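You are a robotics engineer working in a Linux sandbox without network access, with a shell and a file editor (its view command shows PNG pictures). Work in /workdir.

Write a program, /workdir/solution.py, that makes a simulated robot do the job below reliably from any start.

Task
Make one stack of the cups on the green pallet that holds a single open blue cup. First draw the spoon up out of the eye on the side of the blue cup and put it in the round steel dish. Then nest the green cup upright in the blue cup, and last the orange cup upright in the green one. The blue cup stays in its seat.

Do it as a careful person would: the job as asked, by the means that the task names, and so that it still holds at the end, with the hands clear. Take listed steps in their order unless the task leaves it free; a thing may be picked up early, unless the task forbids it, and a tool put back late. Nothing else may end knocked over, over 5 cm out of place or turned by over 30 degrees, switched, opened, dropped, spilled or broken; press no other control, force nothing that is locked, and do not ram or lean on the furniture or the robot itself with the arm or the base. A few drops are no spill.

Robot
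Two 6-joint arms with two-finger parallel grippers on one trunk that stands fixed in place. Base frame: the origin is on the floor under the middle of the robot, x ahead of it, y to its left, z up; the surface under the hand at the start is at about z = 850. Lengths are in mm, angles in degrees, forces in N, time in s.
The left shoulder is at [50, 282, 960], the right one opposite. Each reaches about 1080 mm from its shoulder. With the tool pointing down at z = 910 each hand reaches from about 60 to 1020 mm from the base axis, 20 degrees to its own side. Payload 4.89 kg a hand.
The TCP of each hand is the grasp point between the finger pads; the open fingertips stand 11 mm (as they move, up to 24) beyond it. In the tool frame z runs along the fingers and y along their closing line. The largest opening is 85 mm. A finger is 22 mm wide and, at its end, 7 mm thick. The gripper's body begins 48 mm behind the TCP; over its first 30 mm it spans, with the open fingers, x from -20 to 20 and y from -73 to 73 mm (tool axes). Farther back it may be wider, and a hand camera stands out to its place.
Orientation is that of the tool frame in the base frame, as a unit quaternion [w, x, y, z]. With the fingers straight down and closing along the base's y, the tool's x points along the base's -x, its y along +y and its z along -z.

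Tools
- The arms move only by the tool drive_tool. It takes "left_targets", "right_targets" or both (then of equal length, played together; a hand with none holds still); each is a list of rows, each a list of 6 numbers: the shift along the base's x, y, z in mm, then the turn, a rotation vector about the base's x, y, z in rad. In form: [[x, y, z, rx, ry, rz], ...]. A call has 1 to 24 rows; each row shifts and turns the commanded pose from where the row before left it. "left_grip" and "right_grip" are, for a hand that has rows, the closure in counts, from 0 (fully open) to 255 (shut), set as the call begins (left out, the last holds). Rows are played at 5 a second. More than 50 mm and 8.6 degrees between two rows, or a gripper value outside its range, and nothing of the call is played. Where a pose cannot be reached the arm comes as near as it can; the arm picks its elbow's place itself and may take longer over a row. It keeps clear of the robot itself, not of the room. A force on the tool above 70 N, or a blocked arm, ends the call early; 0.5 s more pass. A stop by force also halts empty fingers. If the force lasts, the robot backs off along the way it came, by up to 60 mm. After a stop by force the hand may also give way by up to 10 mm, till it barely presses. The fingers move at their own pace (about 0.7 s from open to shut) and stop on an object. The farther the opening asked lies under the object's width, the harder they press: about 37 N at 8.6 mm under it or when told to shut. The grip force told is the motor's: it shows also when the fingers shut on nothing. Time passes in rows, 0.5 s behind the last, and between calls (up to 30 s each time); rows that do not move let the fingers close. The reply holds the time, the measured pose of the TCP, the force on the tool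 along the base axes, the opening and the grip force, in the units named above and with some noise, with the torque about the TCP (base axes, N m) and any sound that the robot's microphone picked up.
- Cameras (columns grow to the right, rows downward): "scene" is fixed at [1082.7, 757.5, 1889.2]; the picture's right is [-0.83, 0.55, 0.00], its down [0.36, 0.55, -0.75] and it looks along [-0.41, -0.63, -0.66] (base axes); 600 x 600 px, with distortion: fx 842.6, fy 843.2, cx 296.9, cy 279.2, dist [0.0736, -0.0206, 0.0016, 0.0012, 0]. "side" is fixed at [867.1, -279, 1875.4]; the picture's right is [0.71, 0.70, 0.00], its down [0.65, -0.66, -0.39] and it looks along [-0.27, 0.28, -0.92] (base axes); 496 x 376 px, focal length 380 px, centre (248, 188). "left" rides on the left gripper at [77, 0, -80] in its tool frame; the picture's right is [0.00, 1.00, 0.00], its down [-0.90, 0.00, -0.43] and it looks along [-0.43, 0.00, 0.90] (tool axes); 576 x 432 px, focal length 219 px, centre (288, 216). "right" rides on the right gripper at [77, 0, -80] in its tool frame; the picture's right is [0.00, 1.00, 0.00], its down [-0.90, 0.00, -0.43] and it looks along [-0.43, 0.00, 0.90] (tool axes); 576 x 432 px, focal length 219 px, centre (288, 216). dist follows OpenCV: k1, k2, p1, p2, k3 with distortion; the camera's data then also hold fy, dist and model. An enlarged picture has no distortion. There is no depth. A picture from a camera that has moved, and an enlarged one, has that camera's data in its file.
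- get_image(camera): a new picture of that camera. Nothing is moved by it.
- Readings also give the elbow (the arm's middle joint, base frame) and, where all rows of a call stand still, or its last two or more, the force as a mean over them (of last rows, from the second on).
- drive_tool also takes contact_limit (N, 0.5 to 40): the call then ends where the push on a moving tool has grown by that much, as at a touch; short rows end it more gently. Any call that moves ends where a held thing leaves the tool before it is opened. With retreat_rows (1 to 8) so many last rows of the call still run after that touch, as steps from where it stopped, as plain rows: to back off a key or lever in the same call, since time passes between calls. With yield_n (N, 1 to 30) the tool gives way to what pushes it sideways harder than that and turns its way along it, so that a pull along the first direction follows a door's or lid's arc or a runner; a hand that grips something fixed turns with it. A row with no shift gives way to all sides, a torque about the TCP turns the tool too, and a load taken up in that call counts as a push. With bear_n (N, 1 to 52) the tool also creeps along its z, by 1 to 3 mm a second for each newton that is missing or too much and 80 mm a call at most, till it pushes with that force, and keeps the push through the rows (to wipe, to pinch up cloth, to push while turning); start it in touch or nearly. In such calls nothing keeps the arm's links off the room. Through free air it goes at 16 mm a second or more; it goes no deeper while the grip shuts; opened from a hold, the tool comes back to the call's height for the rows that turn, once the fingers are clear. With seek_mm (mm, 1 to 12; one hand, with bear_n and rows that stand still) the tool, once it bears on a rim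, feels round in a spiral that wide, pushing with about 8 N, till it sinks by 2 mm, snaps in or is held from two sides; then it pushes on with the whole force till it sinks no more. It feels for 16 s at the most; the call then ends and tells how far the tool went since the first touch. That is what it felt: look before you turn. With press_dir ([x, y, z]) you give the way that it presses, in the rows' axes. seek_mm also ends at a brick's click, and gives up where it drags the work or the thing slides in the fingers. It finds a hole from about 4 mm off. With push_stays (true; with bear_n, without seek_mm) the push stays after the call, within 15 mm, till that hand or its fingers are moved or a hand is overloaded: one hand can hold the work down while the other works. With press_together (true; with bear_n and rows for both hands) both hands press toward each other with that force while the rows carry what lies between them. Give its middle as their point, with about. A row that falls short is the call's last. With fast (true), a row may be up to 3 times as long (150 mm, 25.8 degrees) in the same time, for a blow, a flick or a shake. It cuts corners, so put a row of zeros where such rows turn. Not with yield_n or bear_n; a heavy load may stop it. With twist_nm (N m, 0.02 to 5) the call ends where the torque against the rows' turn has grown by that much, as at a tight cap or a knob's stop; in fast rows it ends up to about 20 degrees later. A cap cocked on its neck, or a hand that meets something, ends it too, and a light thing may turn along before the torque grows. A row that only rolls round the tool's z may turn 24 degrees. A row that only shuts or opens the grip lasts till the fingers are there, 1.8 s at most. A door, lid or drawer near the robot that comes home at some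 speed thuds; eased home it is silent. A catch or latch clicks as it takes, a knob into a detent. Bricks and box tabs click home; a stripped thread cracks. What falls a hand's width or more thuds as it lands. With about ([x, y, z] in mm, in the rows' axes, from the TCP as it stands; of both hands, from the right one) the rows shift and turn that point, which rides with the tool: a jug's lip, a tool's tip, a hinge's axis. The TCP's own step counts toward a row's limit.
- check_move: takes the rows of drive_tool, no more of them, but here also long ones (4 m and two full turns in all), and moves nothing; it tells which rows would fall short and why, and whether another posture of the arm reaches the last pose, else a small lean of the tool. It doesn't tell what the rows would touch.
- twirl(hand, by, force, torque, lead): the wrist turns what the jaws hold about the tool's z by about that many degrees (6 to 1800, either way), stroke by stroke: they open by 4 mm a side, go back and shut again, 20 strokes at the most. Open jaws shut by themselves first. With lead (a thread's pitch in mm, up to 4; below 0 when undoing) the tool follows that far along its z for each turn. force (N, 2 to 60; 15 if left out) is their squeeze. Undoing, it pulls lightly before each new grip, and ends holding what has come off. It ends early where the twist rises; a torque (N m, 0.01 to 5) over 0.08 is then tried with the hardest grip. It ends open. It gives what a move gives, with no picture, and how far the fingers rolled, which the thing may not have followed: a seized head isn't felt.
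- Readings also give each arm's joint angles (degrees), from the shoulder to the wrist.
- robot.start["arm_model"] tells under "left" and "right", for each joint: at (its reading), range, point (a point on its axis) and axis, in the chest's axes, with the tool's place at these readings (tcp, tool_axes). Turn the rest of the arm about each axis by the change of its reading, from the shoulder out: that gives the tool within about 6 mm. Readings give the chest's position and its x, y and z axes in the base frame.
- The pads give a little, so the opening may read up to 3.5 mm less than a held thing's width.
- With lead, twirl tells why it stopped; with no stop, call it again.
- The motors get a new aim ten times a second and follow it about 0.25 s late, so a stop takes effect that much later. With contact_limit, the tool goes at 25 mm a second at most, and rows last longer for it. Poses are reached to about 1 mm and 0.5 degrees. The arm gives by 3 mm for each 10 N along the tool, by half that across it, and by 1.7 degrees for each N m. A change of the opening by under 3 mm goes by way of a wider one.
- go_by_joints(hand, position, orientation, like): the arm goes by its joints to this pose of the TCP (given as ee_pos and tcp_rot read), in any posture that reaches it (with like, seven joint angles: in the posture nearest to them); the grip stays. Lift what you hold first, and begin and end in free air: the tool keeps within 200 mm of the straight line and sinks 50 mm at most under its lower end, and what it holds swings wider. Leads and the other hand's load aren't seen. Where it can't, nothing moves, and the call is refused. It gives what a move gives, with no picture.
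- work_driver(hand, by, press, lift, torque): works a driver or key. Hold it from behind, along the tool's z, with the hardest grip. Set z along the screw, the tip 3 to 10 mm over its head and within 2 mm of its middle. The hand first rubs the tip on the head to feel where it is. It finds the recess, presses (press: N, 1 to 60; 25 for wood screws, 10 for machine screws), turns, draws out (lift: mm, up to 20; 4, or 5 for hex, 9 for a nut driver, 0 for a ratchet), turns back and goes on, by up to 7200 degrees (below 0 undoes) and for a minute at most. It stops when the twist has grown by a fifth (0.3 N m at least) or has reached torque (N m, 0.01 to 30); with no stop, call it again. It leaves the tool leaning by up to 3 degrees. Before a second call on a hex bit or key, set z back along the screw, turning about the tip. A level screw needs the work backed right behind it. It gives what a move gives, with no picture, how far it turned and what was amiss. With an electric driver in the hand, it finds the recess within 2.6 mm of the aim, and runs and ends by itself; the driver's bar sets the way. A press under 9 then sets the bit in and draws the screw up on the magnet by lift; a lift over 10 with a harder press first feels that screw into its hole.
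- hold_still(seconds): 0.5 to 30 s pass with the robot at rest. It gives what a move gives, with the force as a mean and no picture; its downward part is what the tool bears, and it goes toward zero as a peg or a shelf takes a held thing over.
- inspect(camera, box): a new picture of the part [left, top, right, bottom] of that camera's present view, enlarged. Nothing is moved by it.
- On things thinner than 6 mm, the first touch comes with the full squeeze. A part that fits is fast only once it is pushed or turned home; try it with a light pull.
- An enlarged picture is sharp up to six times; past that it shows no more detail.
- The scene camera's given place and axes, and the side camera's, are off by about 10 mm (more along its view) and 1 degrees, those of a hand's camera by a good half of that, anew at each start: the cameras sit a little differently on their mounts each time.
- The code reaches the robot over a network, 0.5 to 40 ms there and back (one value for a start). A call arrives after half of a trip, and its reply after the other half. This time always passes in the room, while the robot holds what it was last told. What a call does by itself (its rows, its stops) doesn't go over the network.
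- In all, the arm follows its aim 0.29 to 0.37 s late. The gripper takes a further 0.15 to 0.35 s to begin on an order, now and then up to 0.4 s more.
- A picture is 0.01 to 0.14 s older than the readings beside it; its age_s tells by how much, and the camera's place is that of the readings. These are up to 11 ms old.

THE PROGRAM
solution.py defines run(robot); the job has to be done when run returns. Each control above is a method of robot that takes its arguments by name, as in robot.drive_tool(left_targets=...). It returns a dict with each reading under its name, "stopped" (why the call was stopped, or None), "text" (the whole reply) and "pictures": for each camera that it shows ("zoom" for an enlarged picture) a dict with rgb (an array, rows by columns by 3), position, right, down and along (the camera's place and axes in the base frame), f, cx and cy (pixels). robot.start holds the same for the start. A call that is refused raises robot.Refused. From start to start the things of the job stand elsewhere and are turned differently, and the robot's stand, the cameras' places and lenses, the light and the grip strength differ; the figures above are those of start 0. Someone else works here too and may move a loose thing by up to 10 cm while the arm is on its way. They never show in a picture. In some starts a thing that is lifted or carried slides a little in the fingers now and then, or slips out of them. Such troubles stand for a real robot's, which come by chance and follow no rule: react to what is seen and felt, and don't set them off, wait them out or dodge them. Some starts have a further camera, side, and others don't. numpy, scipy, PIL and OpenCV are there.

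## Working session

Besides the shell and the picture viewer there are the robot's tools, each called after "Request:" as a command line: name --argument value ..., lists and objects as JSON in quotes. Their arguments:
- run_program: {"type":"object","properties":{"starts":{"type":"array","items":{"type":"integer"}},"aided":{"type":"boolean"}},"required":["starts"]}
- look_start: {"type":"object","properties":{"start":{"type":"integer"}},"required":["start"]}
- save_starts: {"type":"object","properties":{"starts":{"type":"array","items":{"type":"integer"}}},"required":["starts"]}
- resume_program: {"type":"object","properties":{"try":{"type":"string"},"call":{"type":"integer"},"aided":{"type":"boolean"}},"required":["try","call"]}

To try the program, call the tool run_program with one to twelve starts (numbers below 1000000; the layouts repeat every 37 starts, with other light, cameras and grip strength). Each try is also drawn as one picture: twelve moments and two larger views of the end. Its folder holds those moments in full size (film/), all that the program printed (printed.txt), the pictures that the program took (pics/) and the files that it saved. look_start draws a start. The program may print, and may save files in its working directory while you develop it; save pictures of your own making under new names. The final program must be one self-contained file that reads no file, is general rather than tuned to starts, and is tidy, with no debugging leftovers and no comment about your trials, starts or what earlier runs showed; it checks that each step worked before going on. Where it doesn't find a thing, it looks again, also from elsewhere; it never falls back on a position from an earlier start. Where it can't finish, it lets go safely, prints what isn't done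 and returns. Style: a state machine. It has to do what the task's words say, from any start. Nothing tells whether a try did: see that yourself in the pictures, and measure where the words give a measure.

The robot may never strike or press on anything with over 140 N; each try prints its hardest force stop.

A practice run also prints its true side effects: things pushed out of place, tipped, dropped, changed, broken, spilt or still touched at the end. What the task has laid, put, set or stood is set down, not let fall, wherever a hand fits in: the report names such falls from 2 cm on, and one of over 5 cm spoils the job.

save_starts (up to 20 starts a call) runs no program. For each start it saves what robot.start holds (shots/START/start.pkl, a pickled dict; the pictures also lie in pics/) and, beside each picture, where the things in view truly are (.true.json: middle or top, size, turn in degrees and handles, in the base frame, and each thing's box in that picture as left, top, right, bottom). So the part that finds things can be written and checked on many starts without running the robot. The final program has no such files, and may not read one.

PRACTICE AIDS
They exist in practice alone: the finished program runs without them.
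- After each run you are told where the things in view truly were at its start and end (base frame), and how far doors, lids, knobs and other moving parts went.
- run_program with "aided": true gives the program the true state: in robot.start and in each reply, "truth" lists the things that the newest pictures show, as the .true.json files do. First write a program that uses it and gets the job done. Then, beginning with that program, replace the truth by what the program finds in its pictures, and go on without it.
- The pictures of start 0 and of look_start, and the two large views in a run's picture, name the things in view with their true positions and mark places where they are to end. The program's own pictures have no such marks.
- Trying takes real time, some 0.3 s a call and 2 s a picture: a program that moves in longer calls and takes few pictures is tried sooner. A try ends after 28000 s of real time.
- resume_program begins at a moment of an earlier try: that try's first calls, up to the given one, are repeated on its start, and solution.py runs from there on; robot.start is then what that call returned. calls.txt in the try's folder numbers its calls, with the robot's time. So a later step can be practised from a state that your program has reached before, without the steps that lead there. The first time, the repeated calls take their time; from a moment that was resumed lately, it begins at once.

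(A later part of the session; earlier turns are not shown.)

View /workdir/v/m1.png

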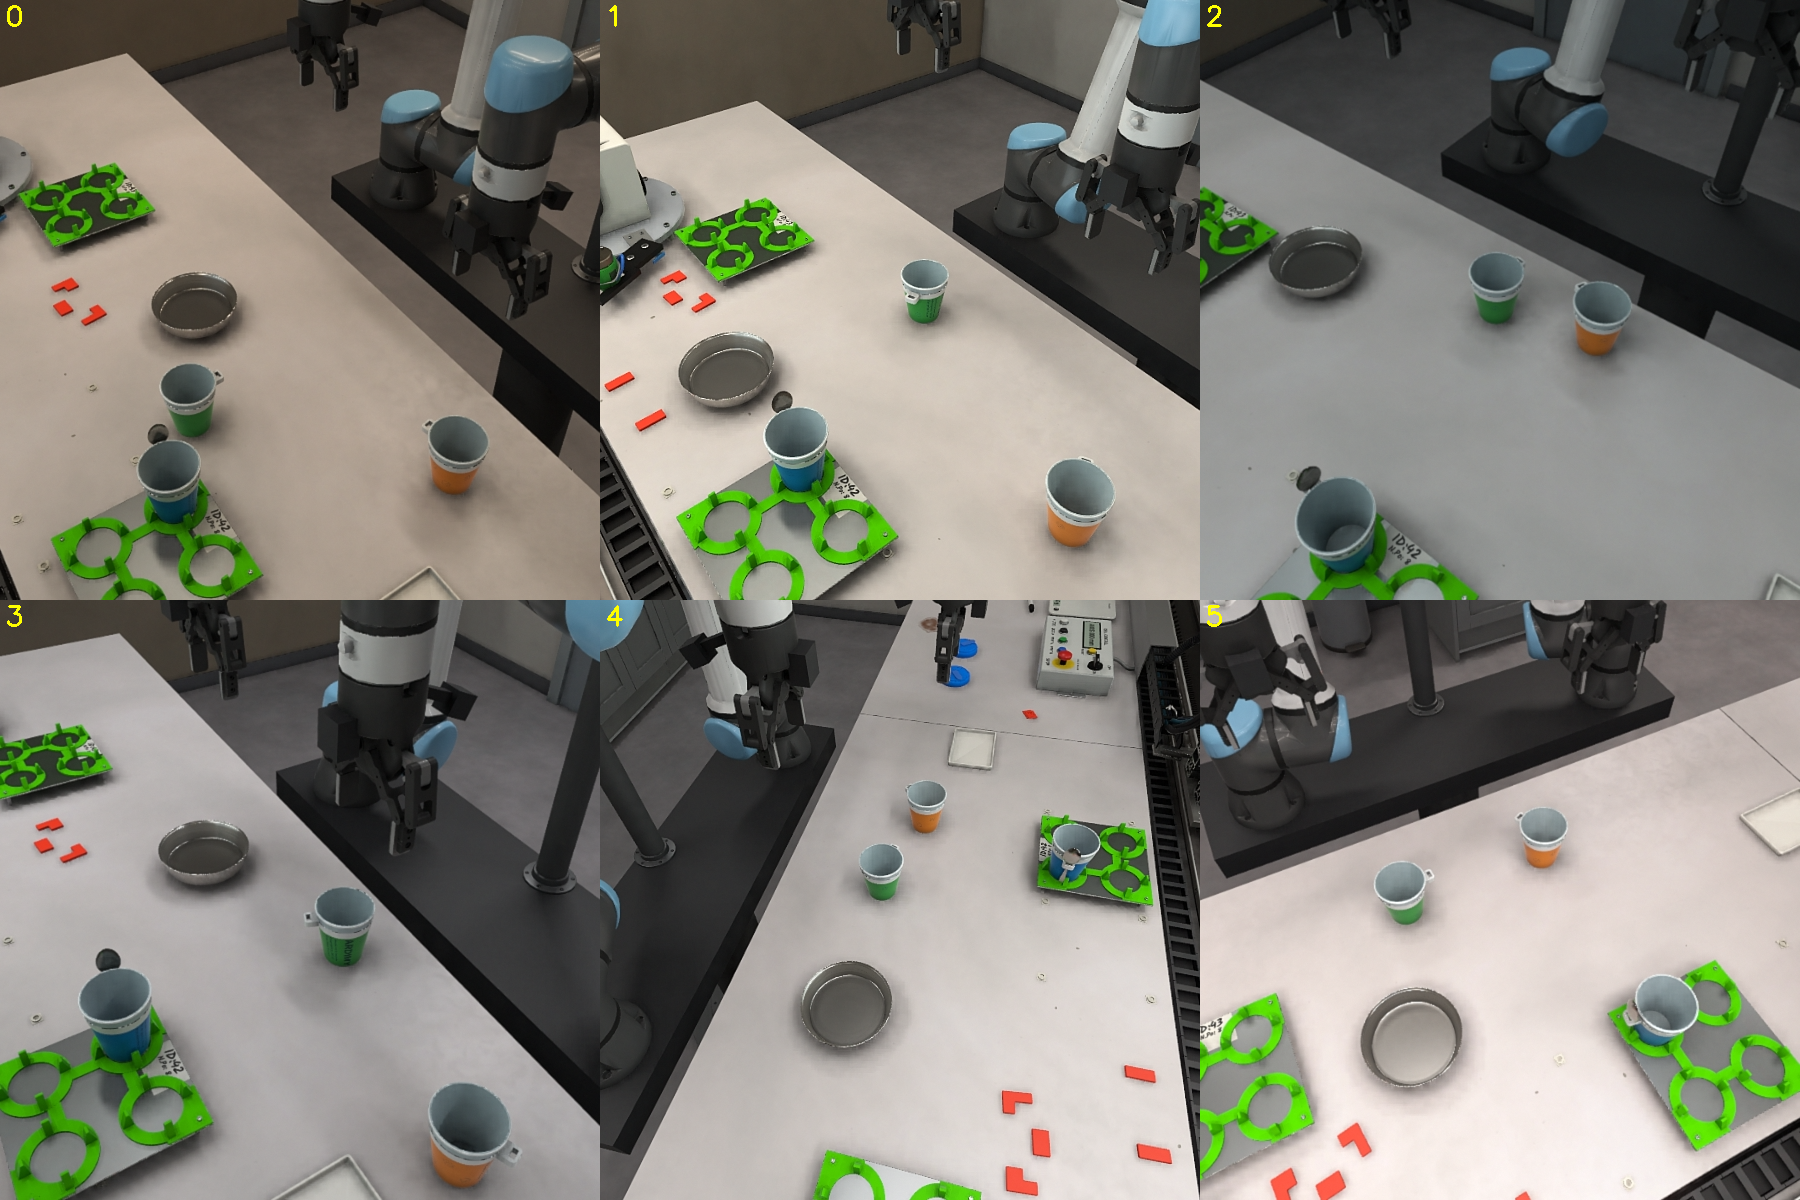

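View /workdir/v/m2.png

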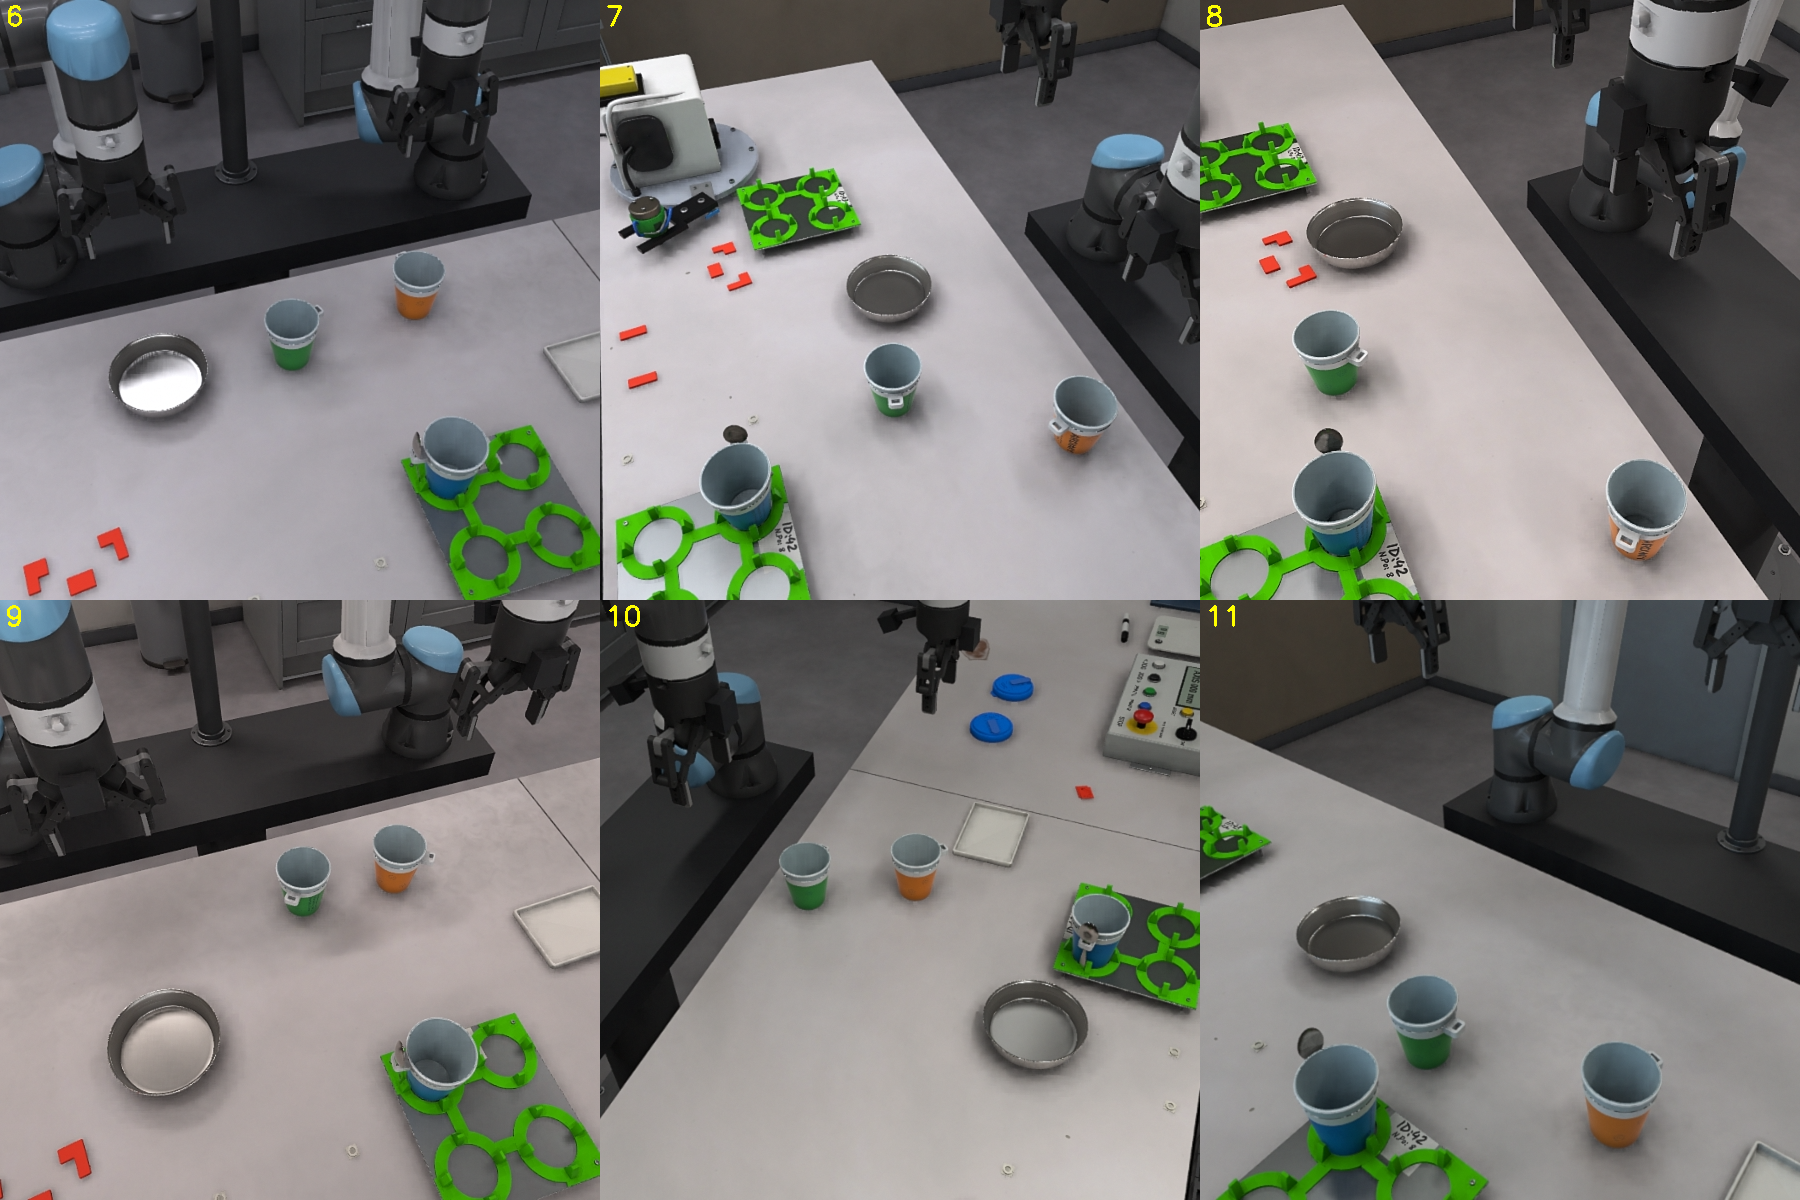

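View /workdir/v/m3.png

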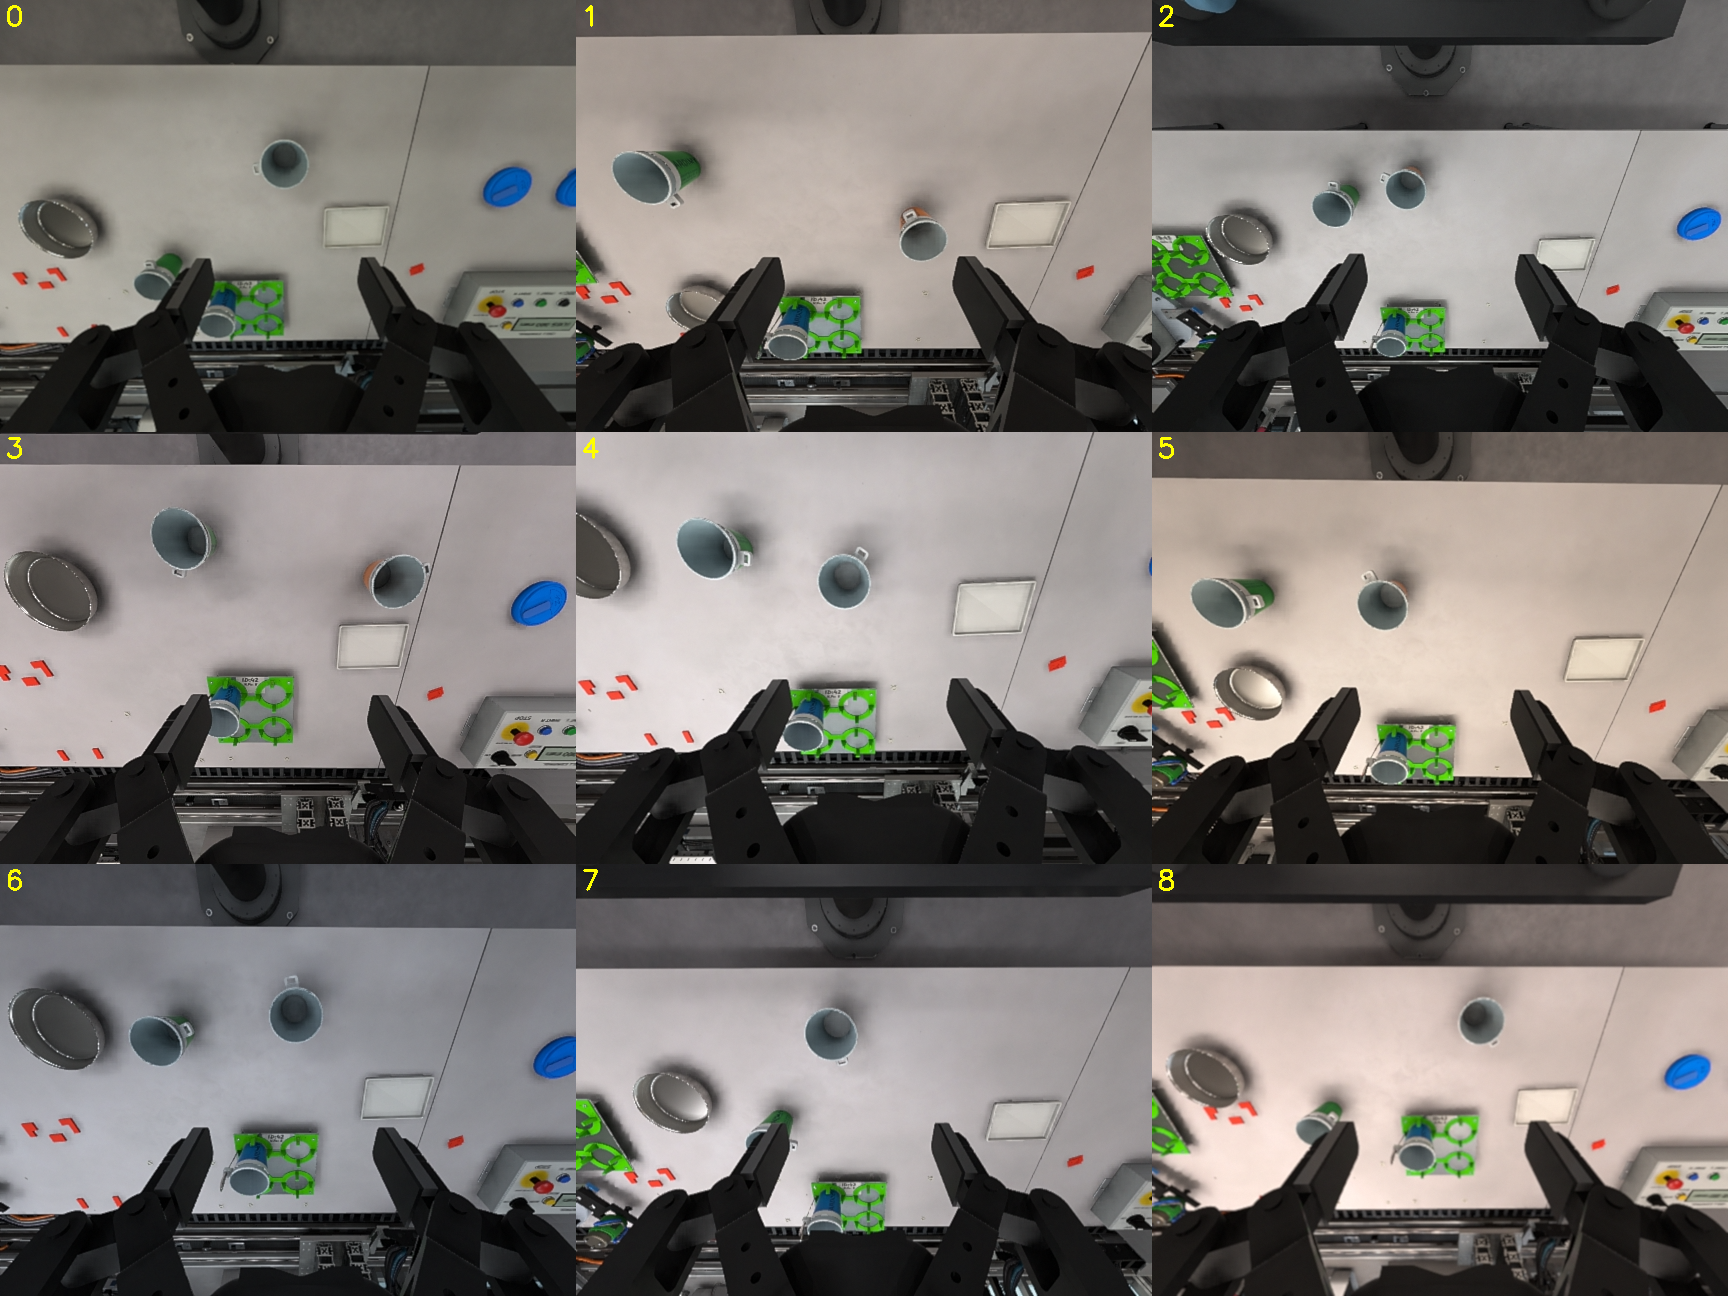

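```bash
cd /workdir; cat > solution.py <<'E'
import numpy as np, pickle, cv2
from scipy.spatial.transform import Rotation as Rot

def quat2R(q): return Rot.from_quat([q[1],q[2],q[3],q[0]]).as_matrix()
DOWN=np.diag([-1.,1,-1])
def Rz(a): return Rot.from_euler('z',a,degrees=True).as_matrix()
def Ry(a): return Rot.from_euler('y',a,degrees=True).as_matrix()
def Rx(a): return Rot.from_euler('x',a,degrees=True).as_matrix()
class H:
    def __init__(s,robot):
        s.r=robot; s.last=robot.start; s.log=[]
    def pose(s,h): return np.array(s.last[h+'_ee_pos']),quat2R(s.last[h+'_tcp_rot'])
    def move(s,h,p,R,grip=None,**k):
        p0,R0=s.pose(h)
        rv=Rot.from_matrix(R@R0.T).as_rotvec(); d=np.array(p)-p0
        n=int(max(1,np.ceil(np.linalg.norm(d)/40),np.ceil(np.degrees(np.linalg.norm(rv))/8)))
        rows=[list(np.r_[d,rv]/n)]*n
        while rows:
            a={h+'_targets':rows[:24]}; rows=rows[24:]
            if grip is not None: a[h+'_grip']=grip
            s.last=s.r.drive_tool(**a,**k)
        p1,R1=s.pose(h)
        print('move',np.round(p),'err',np.round(p1-p,1),np.degrees(Rot.from_matrix(R1@R.T).magnitude()).round(2),s.last['stopped'],s.last[h+'_joint angles'],list(s.last['pictures']))
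    def pic(s,c,box=None):
        r=s.r.get_image(camera=c) if box is None else s.r.inspect(camera=c,box=box)
        s.log.append(r); print({k:(v['rgb'].shape,v['f'],v['cx'],v['cy']) for k,v in r['pictures'].items()})
        return r
def proj(p,X):
    d=X-p['position']; z=d@p['along']
    return np.array([p['cx']+p['f']*(d@p['right'])/z,p['cy']+p['f']*(d@p['down'])/z])
def run(robot):
    h=H(robot)
    tr=robot.start['truth']; print(tr)
    sp=np.array([t for t in tr if t['name']=='coffee spoon'][0]['centre'],float)
    tgt=sp+[0,10,10]
    for yaw,tilt,dist in [(0,0,230),(0,30,200),(80,10,200),(80,35,200),(35,30,200),(170,-10,200)]:
        R=Rz(yaw)@Ry(-tilt)@DOWN
        al=R@np.array([-.43,0,.9]); cam=tgt-al*dist
        p=cam-R@np.array([77,0,-80.])
        h.move('right',p,R)
        r=h.pic('right')
        u=proj(r['pictures']['right'],tgt)
        r=h.pic('right',[int(u[0]-72),int(u[1]-72),int(u[0]+72),int(u[1]+72)])
    print(r['text'])
    print(h.last['text'])
    pickle.dump(h.log,open('log.pkl','wb'))
E
```

```text
(no output)
```

Request:
run_program --starts '[4]' --aided true

```text
start 4: the program ran to its end; ended at 16 s after 18 calls; force stops 0; side effects: none; picture: runs/002_start4/film.png
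truly, at the start (base frame, mm): coffee spoon middle [794.0, 31.0, 942.0], turned -24.0 degrees; steel parts dish middle [460.0, -295.0, 871.0], turned -53.0 degrees; cup middle [455.0, -20.0, 898.0], turned 75.0 degrees; cup middle [802.0, 70.0, 925.0], turned -100.0 degrees; cup middle [495.0, 180.0, 898.0], turned 146.0 degrees; puzzle tray middle [570.0, 470.0, 856.0], turned -88.0 degrees
truly, at the end (base frame, mm): coffee spoon middle [794.0, 31.0, 942.0], turned -24.0 degrees; steel parts dish middle [460.0, -295.0, 871.0], turned -53.0 degrees; cup middle [455.0, -20.0, 898.0], turned 75.0 degrees; cup middle [802.0, 70.0, 925.0], turned -100.0 degrees; cup middle [495.0, 180.0, 898.0], turned 146.0 degrees; cup pallet middle [860.0, 132.0, 875.0], turned -90.0 degrees; puzzle bar middle [929.0, -288.0, 853.0], turned -178.0 degrees; puzzle tray middle [570.0, 470.0, 856.0], turned -88.0 degrees
e': [455.0, -20.0, 898.0], 'size': [99.0, 82.0, 95.0], 'yaw': 75.0, 'tilt': 0, 'foot_top_z': [850.0, 945.0]}, {'name': 'cup', 'centre': [802.0, 70.0, 925.0], 'size': [99.0, 82.0, 95.0], 'yaw': -100.0, 'tilt': 0, 'foot_top_z': [877.0, 973.0]}, {'name': 'cup', 'centre': [495.0, 180.0, 898.0], 'size': [99.0, 82.0, 95.0], 'yaw': 146.0, 'tilt': 0, 'foot_top_z': [850.0, 945.0]}, {'name': 'puzzle tray', 'centre': [570.0, 470.0, 856.0], 'size': [150.0, 110.0, 12.0], 'yaw': -88.0, 'tilt': 0, 'foot_top_z': [850.0, 862.0]}]
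move [ 772.   41. 1079.] err [-5.8 -2.2  4.7] 0.36 None [23.8, 62.2, 0.0, 2.6, 64.9, 89.8, 23.8] []
{'right': ((432, 576, 3), 218.6, 288.0, 216.0)}
{'zoom': ((432, 576, 3), 655.9, 285.0, 210.0)}
move [ 736.   41. 1034.] err [-1.5 -0.2 -1.6] 0.26 None [29.1, 34.9, 0.0, 71.7, 133.4, 104.3, 25.7] []
{'right': ((432, 576, 3), 218.6, 288.0, 216.0)}
{'zoom': ((432, 576, 3), 655.9, 288.0, 213.0)}
move [ 789.   15. 1049.] err [ 2.  -0.8  0.5] 0.29 None [19.2, 49.7, 0.0, 33.8, 88.4, 81.5, -60.2] []
{'right': ((432, 576, 3), 218.6, 288.0, 216.0)}
{'zoom': ((432, 576, 3), 655.9, 282.0, 216.0)}
move [ 783.  -23. 1029.] err [-1.1  1.4 -1. ] 0.34 None [10.2, 36.9, 0.0, 67.5, 118.3, 57.4, -65.5] []
{'right': ((432, 576, 3), 218.6, 288.0, 216.0)}
{'zoom': ((432, 576, 3), 655.9, 291.0, 216.0)}
move [ 747.    8. 1034.] err [ 0.8 -0.4  1.1] 0.35 None [20.1, 30.9, 0.0, 78.3, 138.3, 82.5, -13.3] []
{'right': ((432, 576, 3), 218.6, 288.0, 216.0)}
{'zoom': ((432, 576, 3), 655.9, 288.0, 222.0)}
move [ 786.   42. 1052.] err [-0.5 -2.5 -2.1] 0.18 None [25.0, 50.5, 0.0, 33.2, 92.1, 95.7, -145.5] []
{'right': ((432, 576, 3), 218.6, 288.0, 216.0)}
{'zoom': ((432, 576, 3), 655.9, 297.0, 216.0)}
3.00 times; it has an f, cx and cy of its own
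time: 15.6
left_ee_pos: [520.0, 209.1, 1214.9]
left_tcp_rot: [0.0, 0.0, 1.0, 0.0]
left_wrist_force: [-0.6, 0.5, 0.5]
left_torque: [0.02, -0.01, 0.03]
left_gripper_width: 85.2
left_grasp_force: 0.2
left_joint angles: [9.3, 0.3, 0.0, 79.1, 79.5, 90.0, 9.3]
left_elbow: [58.9, 411.7, 1386.7]
right_ee_pos: [785.1, 40.0, 1049.9]
right_tcp_rot: [0.007, 0.992, -0.086, 0.088]
right_wrist_force: [1.0, -0.3, -0.2]
right_torque: [0.0, -0.01, 0.0]
right_gripper_width: 85.2
right_grasp_force: 0.2
right_joint angles: [25.0, 50.5, 0.0, 33.2, 92.1, 95.7, -145.5]
right_elbow: [357.0, -274.3, 1228.6]
right joints allow a turn about the tool's z of: [320.0, -30.0]
chest position: [0.0, 0.0, 960.1]
chest axes: [[1.0, 0.0, 0.0], [0.0, 1.0, 0.0], [0.0, 0.0, 1.0]]
```

```bash
cd /workdir; ls -R runs/002_start4; cat runs/002_start4/calls.txt | cut -c1-200; python3 -c "
import pickle,cv2,numpy as np
L=pickle.load(open('runs/002_start4/log.pkl','rb'))
print(L[1].keys()); print({k:v for k,v in L[1]['pictures']['zoom'].items() if k!='rgb'})
z=[r['pictures']['zoom']['rgb'][:,:,::-1] for r in L if 'zoom' in r['pictures']]
cv2.imwrite('v/a.png',np.vstack([np.hstack(z[:3]),np.hstack(z[3:])]))
z=[r['pictures']['right']['rgb'][:,:,::-1] for r in L if 'right' in r['pictures']]
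cv2.imwrite('v/b.png',np.vstack([np.hstack(z[:3]),np.hstack(z[3:])]))
"
```

```text
runs/002_start4:
calls.txt
film
film.png
log.pkl
pics
printed.txt
solution.py

runs/002_start4/film:
00_0s.png
01_0s.png
02_5s.png
03_5s.png
04_5s.png
05_5s.png
06_11s.png
07_11s.png
08_11s.png
09_11s.png
10_16s.png
11_16s.png

runs/002_start4/pics:
000_left.json
000_left.png
000_right.json
000_right.png
000_scene.json
000_scene.png
000_side.json
000_side.png
002_right.json
002_right.png
003_zoom.json
003_zoom.png
006_right.json
006_right.png
007_zoom.json
007_zoom.png
009_right.json
009_right.png
010_zoom.json
010_zoom.png
012_right.json
012_right.png
013_zoom.json
013_zoom.png
016_right.json
016_right.png
017_zoom.json
017_zoom.png
019_right.json
019_right.png
020_zoom.json
020_zoom.png
1 3.4 s drive_tool
2 3.4 s get_image
3 3.4 s inspect
4 5.0 s drive_tool
5 5.0 s get_image
6 5.0 s inspect
7 7.9 s drive_tool
8 7.9 s get_image
9 7.9 s inspect
10 9.4 s drive_tool
11 9.4 s get_image
12 9.4 s inspect
13 11.3 s drive_tool
14 11.3 s get_image
15 11.3 s inspect
16 15.6 s drive_tool
17 15.6 s get_image
18 15.6 s inspect
dict_keys(['stopped', 'text', '3.00 times; it has an f, cx and cy of its own', 'truth', 'pictures'])
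{'position': array([ 689.5,   38.1, 1163.5]), 'right': array([3.0e-04, 1.0e+00, 4.4e-03]), 'down': array([ 0.902 , -0.0021,  0.4318]), 'along': array([ 0.4318,  0.0039, -0.902 ]), 'f': 655.9, 'cx': 285.0, 'cy': 210.0, 'age_s': 0.055}
```

View /workdir/v/a.png

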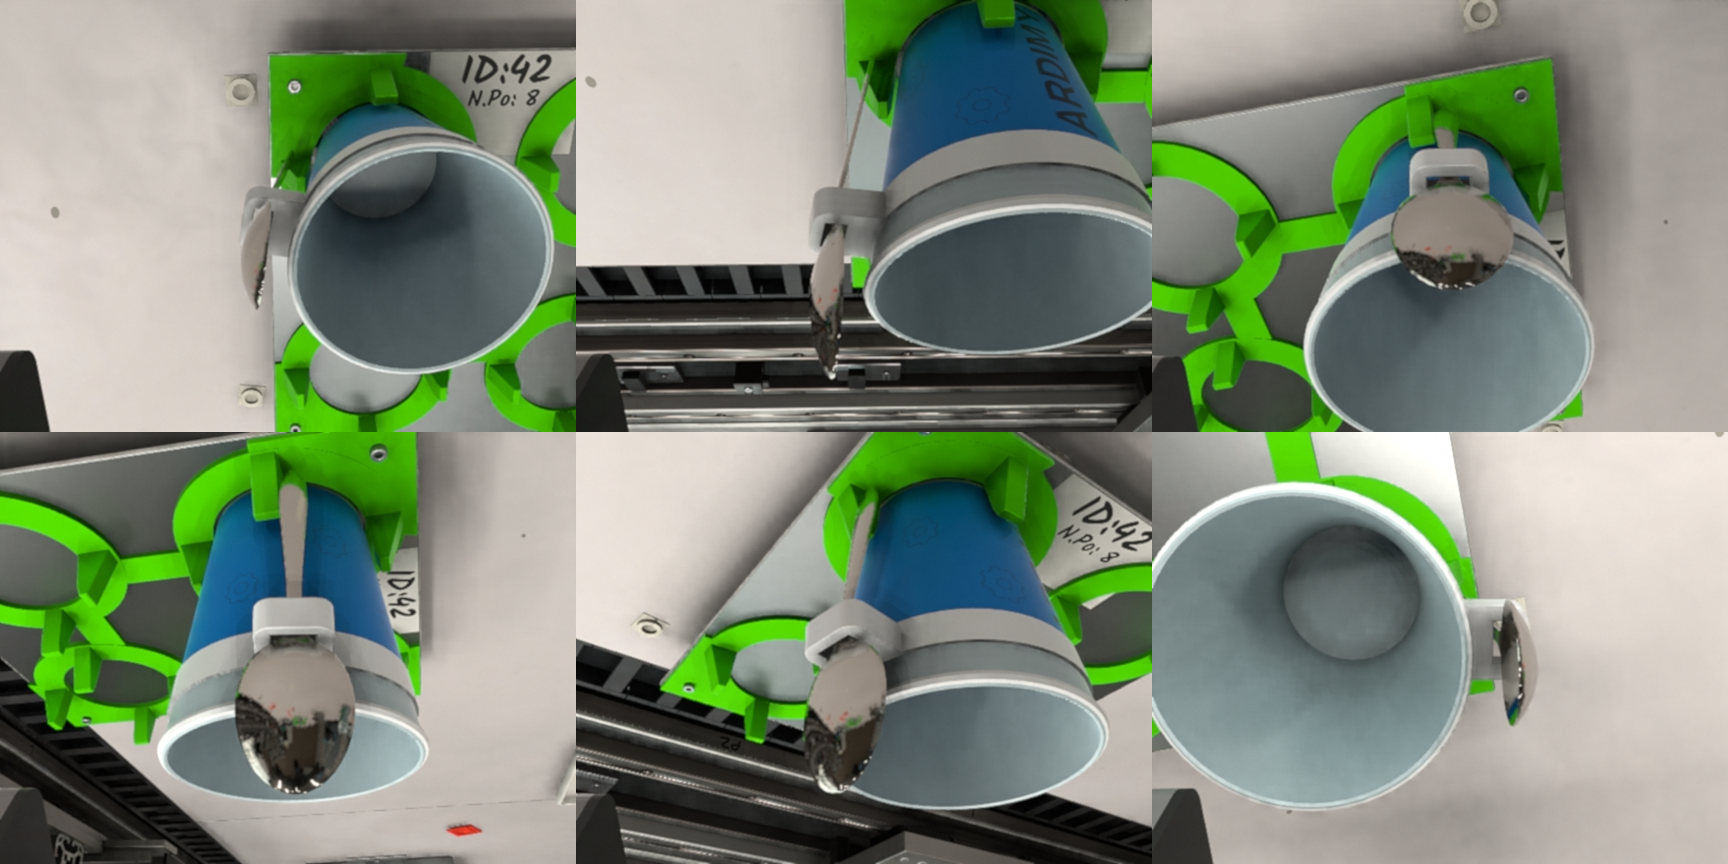

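View /workdir/v/b.png

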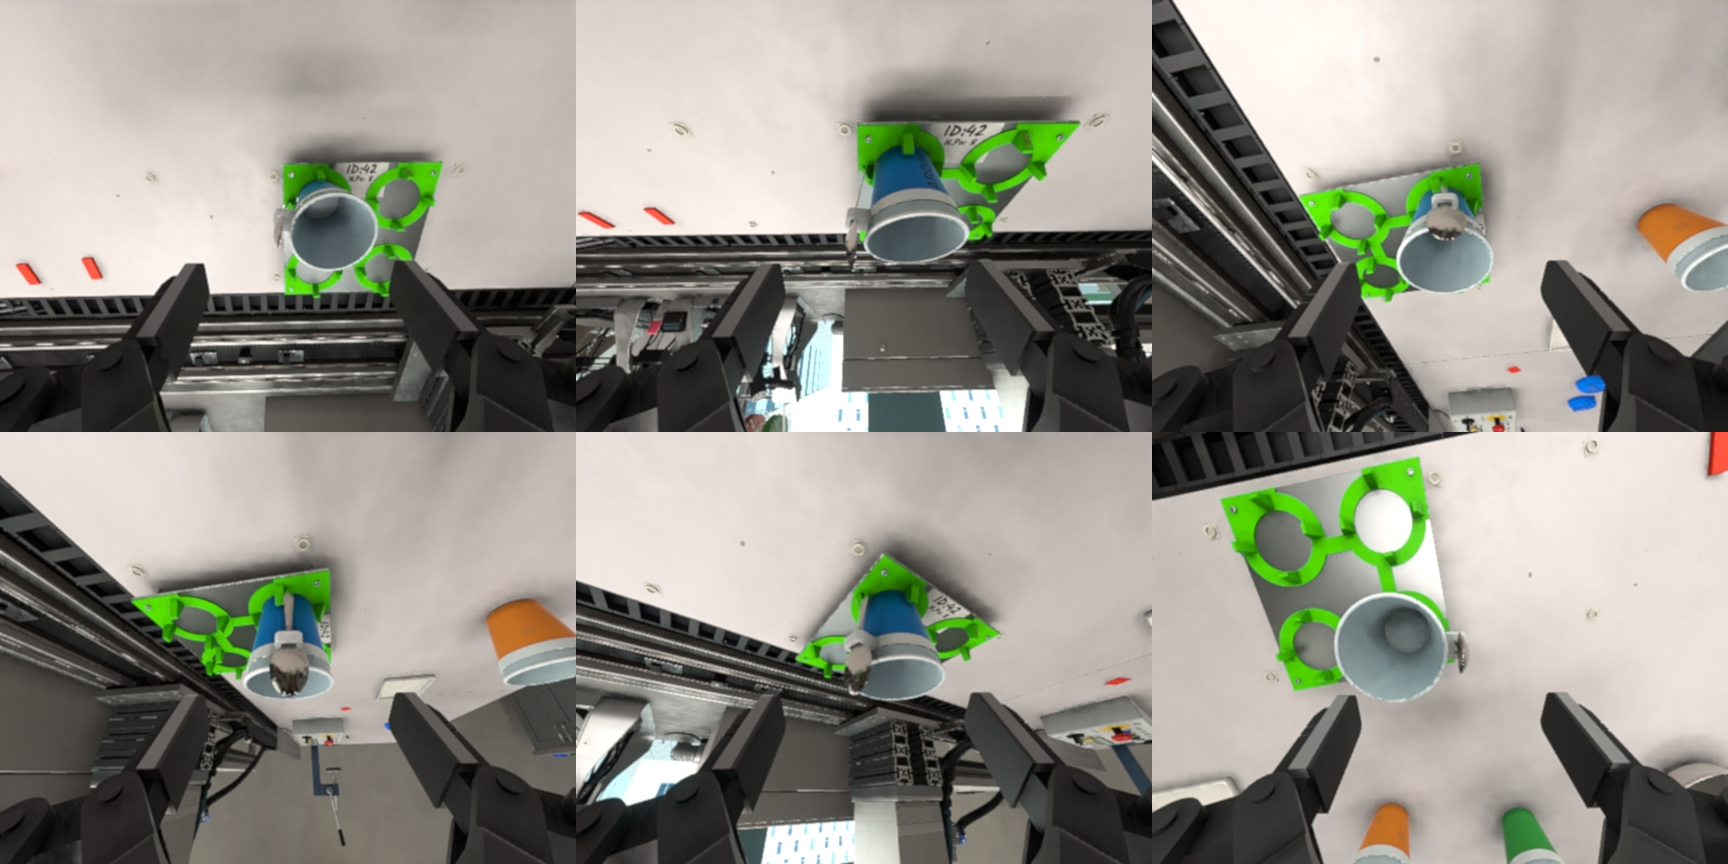

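```bash
cd /workdir; cp solution.py ex1.py; python3 - <<'E'
s=open('ex1.py').read()
s=s[:s.index('def run(robot)')]
s+='''
def view(h,hand,tgt,yaw,tilt,dist,half=72):
    R=Rz(yaw)@Ry(-tilt)@DOWN
    al=R@np.array([-.43,0,.9]); cam=tgt-al*dist
    p=cam-R@np.array([77,0,-80.])
    h.move(hand,p,R); h.move(hand,p,R)
    r=h.pic(hand)
    u=proj(r['pictures'][hand],tgt)
    r=h.pic(hand,[int(u[0]-half*4/3),int(u[1]-half),int(u[0]+half*4/3),int(u[1]+half)])
    h.log[-1]['pose']=h.pose(hand)
def run(robot):
    h=H(robot)
    tr=robot.start['truth']
    sp=np.array([t for t in tr if t['name']=='coffee spoon'][0]['centre'],float)
    tgt=sp+[0,20,10]
    for yaw,tilt,dist in [(0,0,220),(-10,45,200),(-10,30,190),(80,10,200),(80,35,200),(170,-20,200),(-90,-20,220),(80,-25,200)]:
        view(h,'right',tgt,yaw,tilt,dist)
    h.move('right',[450,-100,1150],DOWN)
    d=np.array([t for t in tr if t['name']=='steel parts dish'][0]['centre'],float)
    for yaw,tilt,dist in [(0,-25,260),(0,20,260)]:
        view(h,'right',d,yaw,tilt,dist,90)
    h.move('right',[450,-100,1150],DOWN)
    c=np.array([t for t in tr if t['name']=='cup'][0]['centre'],float)
    for yaw,tilt,dist in [(0,-25,250),(70,25,260)]:
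        view(h,'right',c,yaw,tilt,dist,72)
    h.move('right',[450,-100,1150],DOWN)
    for g in (0,100,180,255):
        h.move('right',[450,-100,1150],DOWN,grip=g); h.move('right',[450,-100,1150],DOWN); h.move('right',[450,-100,1150],DOWN)
        print(g,h.last['right_gripper_width'],h.last['right_grasp_force'])
        h.pic('right')
    pickle.dump(h.log,open('log.pkl','wb'))
'''
open('solution.py','w').write(s)
E
```

```text
(no output)
```

Request:
run_program --starts '[3]' --aided true

```text
start 3: the program ran to its end; ended at 57 s after 67 calls; force stops 0; side effects: none; picture: runs/003_start3/film.png
truly, at the start (base frame, mm): coffee spoon middle [679.0, -7.0, 942.0], turned -24.0 degrees; steel parts dish middle [446.0, -271.0, 871.0], turned -67.0 degrees; cup middle [362.0, 17.0, 898.0], turned -21.0 degrees; cup middle [687.0, 32.0, 925.0], turned -100.0 degrees; cup middle [412.0, 367.0, 898.0], turned 112.0 degrees; puzzle tray middle [570.0, 370.0, 856.0], turned -88.0 degrees
truly, at the end (base frame, mm): coffee spoon middle [679.0, -7.0, 942.0], turned -24.0 degrees; steel parts dish middle [446.0, -271.0, 871.0], turned -67.0 degrees; cup middle [362.0, 17.0, 898.0], turned -21.0 degrees; cup middle [687.0, 32.0, 925.0], turned -100.0 degrees; cup middle [412.0, 367.0, 898.0], turned 112.0 degrees; puzzle tray middle [570.0, 370.0, 856.0], turned -88.0 degrees; cup pallet middle [745.0, 94.0, 875.0], turned -90.0 degrees
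e [ 361. -271. 1004.] err [ 1.  -0.2 -0. ] 0.38 None [3.7, -34.9, 0.0, 141.6, 127.0, 91.1, 3.6] []
move [ 361. -271. 1004.] err [0.1 0.3 0.1] 0.35 None [4.3, -34.5, 0.0, 141.3, 126.7, 91.7, 4.0] []
{'right': ((432, 576, 3), 218.6, 288.0, 216.0)}
{'zoom': ((432, 576, 3), 524.7, 288.0, 218.4)}
move [ 450 -100 1150] err [-1.2 -0.5  0.7] 0.11 None [24.0, -0.9, 0.0, 89.8, 88.9, 90.0, 24.1] []
move [ 396.   17. 1042.] err [-0.   1.8 -1.3] 0.18 None [32.6, 17.3, 0.0, 82.8, 78.6, 76.8, 29.9] []
move [ 396.   17. 1042.] err [ 0.9 -0.2  0.2] 0.26 None [32.3, 17.1, 0.0, 82.9, 78.6, 76.8, 29.7] []
{'right': ((432, 576, 3), 218.6, 288.0, 216.0)}
{'zoom': ((432, 576, 3), 655.9, 291.0, 222.0)}
move [ 329.  -74. 1023.] err [-0.5  0.3  0. ] 0.31 None [24.1, -19.6, 0.0, 132.0, 130.5, 72.5, -42.7] []
move [ 329.  -74. 1023.] err [ 0.2 -0.4 -0.1] 0.17 None [23.8, -19.6, 0.0, 132.0, 130.3, 72.2, -43.6] []
{'right': ((432, 576, 3), 218.6, 288.0, 216.0)}
{'zoom': ((432, 576, 3), 655.9, 288.0, 216.0)}
move [ 450 -100 1150] err [-0.2 -1.6  0.3] 0.36 None [23.8, -0.9, 0.0, 89.8, 88.9, 90.0, 24.1] []
move [ 450 -100 1150] err [ 1.   0.2 -0.9] 0.26 None [24.0, -0.6, 0.0, 89.7, 89.1, 90.1, 23.8] []
move [ 450 -100 1150] err [-0.2  0.6  0.4] 0.26 None [24.1, -0.7, 0.0, 89.6, 88.9, 90.1, 23.9] []
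move [ 450 -100 1150] err [-0.2  0.6  0.3] 0.62 None [23.9, -0.6, 0.0, 89.4, 88.6, 89.6, 24.1] []
0 85.2 0.0
{'right': ((432, 576, 3), 218.6, 288.0, 216.0)}
move [ 450 -100 1150] err [ 1.1  0.  -0.4] 0.34 None [24.0, -0.7, 0.0, 89.8, 89.2, 90.2, 23.8] []
move [ 450 -100 1150] err [-0.4 -0.5 -0.7] 0.43 None [24.0, -0.9, 0.0, 90.0, 89.2, 90.2, 24.3] []
move [ 450 -100 1150] err [-0.6 -0.6  0.5] 0.47 None [23.8, -0.8, 0.0, 89.6, 88.7, 89.7, 23.6] []
100 52.3 0.1
{'right': ((432, 576, 3), 218.6, 288.0, 216.0)}
move [ 450 -100 1150] err [0.1 0.5 0.3] 0.34 None [24.1, -0.7, 0.0, 89.7, 89.1, 90.2, 23.9] []
move [ 450 -100 1150] err [0.1 0.5 0.3] 0.43 None [24.1, -0.7, 0.0, 89.7, 89.1, 90.2, 24.4] []
move [ 450 -100 1150] err [ 0.3  0.4 -1.1] 0.34 None [23.9, -0.6, 0.0, 89.7, 88.9, 89.8, 23.7] []
180 24.9 0.1
{'right': ((432, 576, 3), 218.6, 288.0, 216.0)}
move [ 450 -100 1150] err [-0.3 -0.5  0.1] 0.34 None [23.8, -0.8, 0.0, 89.7, 88.8, 89.8, 24.1] []
move [ 450 -100 1150] err [ 1.3 -0.3 -0.1] 0.34 None [24.0, -0.7, 0.0, 89.7, 89.2, 90.2, 23.8] []
move [ 450 -100 1150] err [0.1 0.5 0. ] 0.43 None [23.9, -0.6, 0.0, 89.6, 88.8, 89.8, 24.2] []
255 0.0 18.0
{'right': ((432, 576, 3), 218.6, 288.0, 216.0)}
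```

```bash
cd /workdir; python3 -c "
import pickle,cv2,numpy as np
L=pickle.load(open('runs/003_start3/log.pkl','rb'))
z=[r['pictures']['zoom']['rgb'][:,:,::-1] for r in L if 'zoom' in r['pictures']]
print([x.shape for x in z])
cv2.imwrite('v/a.png',np.vstack([np.hstack(z[i:i+3]) for i in range(0,12,3)]))
z=[r['pictures']['right']['rgb'][:,:,::-1] for r in L if 'right' in r['pictures']][-4:]
cv2.imwrite('v/b.png',np.vstack([np.hstack(z[:2]),np.hstack(z[2:])]))
"; grep move runs/003_start3/printed.txt | head -20
```

```text
[(432, 576, 3), (432, 576, 3), (432, 576, 3), (432, 576, 3), (432, 576, 3), (432, 576, 3), (432, 576, 3), (432, 576, 3), (432, 576, 3), (432, 576, 3), (432, 576, 3), (432, 576, 3)]
move [ 661.   13. 1070.] err [ 0.6  0.8 -2.1] 0.11 None [25.4, 34.1, 0.0, 56.2, 90.2, 90.1, 25.4] []
move [ 661.   13. 1070.] err [ 0.2 -0.4  1. ] 0.11 None [25.3, 33.8, 0.0, 56.3, 90.2, 90.0, 25.3] []
move [ 603.   26. 1016.] err [-1.4 -1.5  1.5] 0.28 None [38.9, 24.4, 0.0, 98.5, 156.2, 122.0, 39.0] []
move [ 603.   26. 1016.] err [0.  1.3 0.2] 0.24 None [39.1, 24.8, 0.0, 98.0, 155.9, 122.2, 39.1] []
move [ 630.   22. 1028.] err [ 0.1  0.4 -1.4] 0.45 None [33.9, 24.8, 0.0, 87.4, 134.7, 110.7, 39.9] []
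move [ 630.   22. 1028.] err [ 0.3 -0.3  0.1] 0.31 None [33.7, 24.6, 0.0, 87.3, 134.3, 110.2, 39.9] []
move [ 674.  -13. 1049.] err [-0.4  1.4  0.6] 0.42 None [20.2, 29.5, 0.0, 67.9, 102.1, 81.0, -59.6] []
move [ 674.  -13. 1049.] err [ 1.1 -0.9 -0.5] 0.14 None [20.1, 29.4, 0.0, 68.3, 102.7, 81.4, -59.6] []
move [ 668.  -51. 1029.] err [ 0.  -0.7  0.7] 0.17 None [9.4, 21.3, 0.0, 91.4, 125.9, 57.3, -66.8] []
move [ 668.  -51. 1029.] err [-0.6 -0.2 -0.5] 0.07 None [9.4, 21.3, 0.0, 91.5, 126.0, 57.2, -66.7] []
move [ 654.   17. 1049.] err [1.6 1.6 1.4] 0.44 None [30.1, 27.2, 0.0, 75.5, 117.9, 102.7, -141.3] []
move [ 654.   17. 1049.] err [-0.2  0.3  0.6] 0.24 None [30.1, 26.8, 0.0, 76.2, 118.4, 102.6, -141.8] []
move [ 679.  -11. 1069.] err [-17.5  19.4 -15. ] 69.23 None [25.5, 23.8, 0.0, 81.3, 125.3, 91.3, -175.5] []
move [ 679.  -11. 1069.] err [-17.9  20.8 -14.9] 69.36 None [25.6, 23.9, 0.0, 81.2, 125.3, 91.4, -175.3] []
move [ 685.   47. 1046.] err [-1.  -1.7 -0.6] 3.0 None [32.6, 65.4, 0.0, 1.1, 49.9, 108.9, -47.7] []
move [ 685.   47. 1046.] err [-1.1 -2.  -0.7] 2.06 None [32.5, 64.4, 0.0, 3.0, 50.9, 108.5, -46.8] []
move [ 450 -100 1150] err [-1.   0.9  1.1] 0.26 None [24.1, -0.9, 0.0, 89.7, 88.9, 90.0, 24.3] []
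move [ 480. -271. 1025.] err [-1.1 -0.9  0.5] 0.37 None [1.5, 7.4, 0.0, 96.5, 78.6, 89.2, 1.2] []
move [ 480. -271. 1025.] err [ 0.4  0.  -0.3] 0.24 None [1.7, 7.6, 0.0, 96.4, 78.8, 89.4, 1.5] []
move [ 361. -271. 1004.] err [ 1.  -0.2 -0. ] 0.38 None [3.7, -34.9, 0.0, 141.6, 127.0, 91.1, 3.6] []
```

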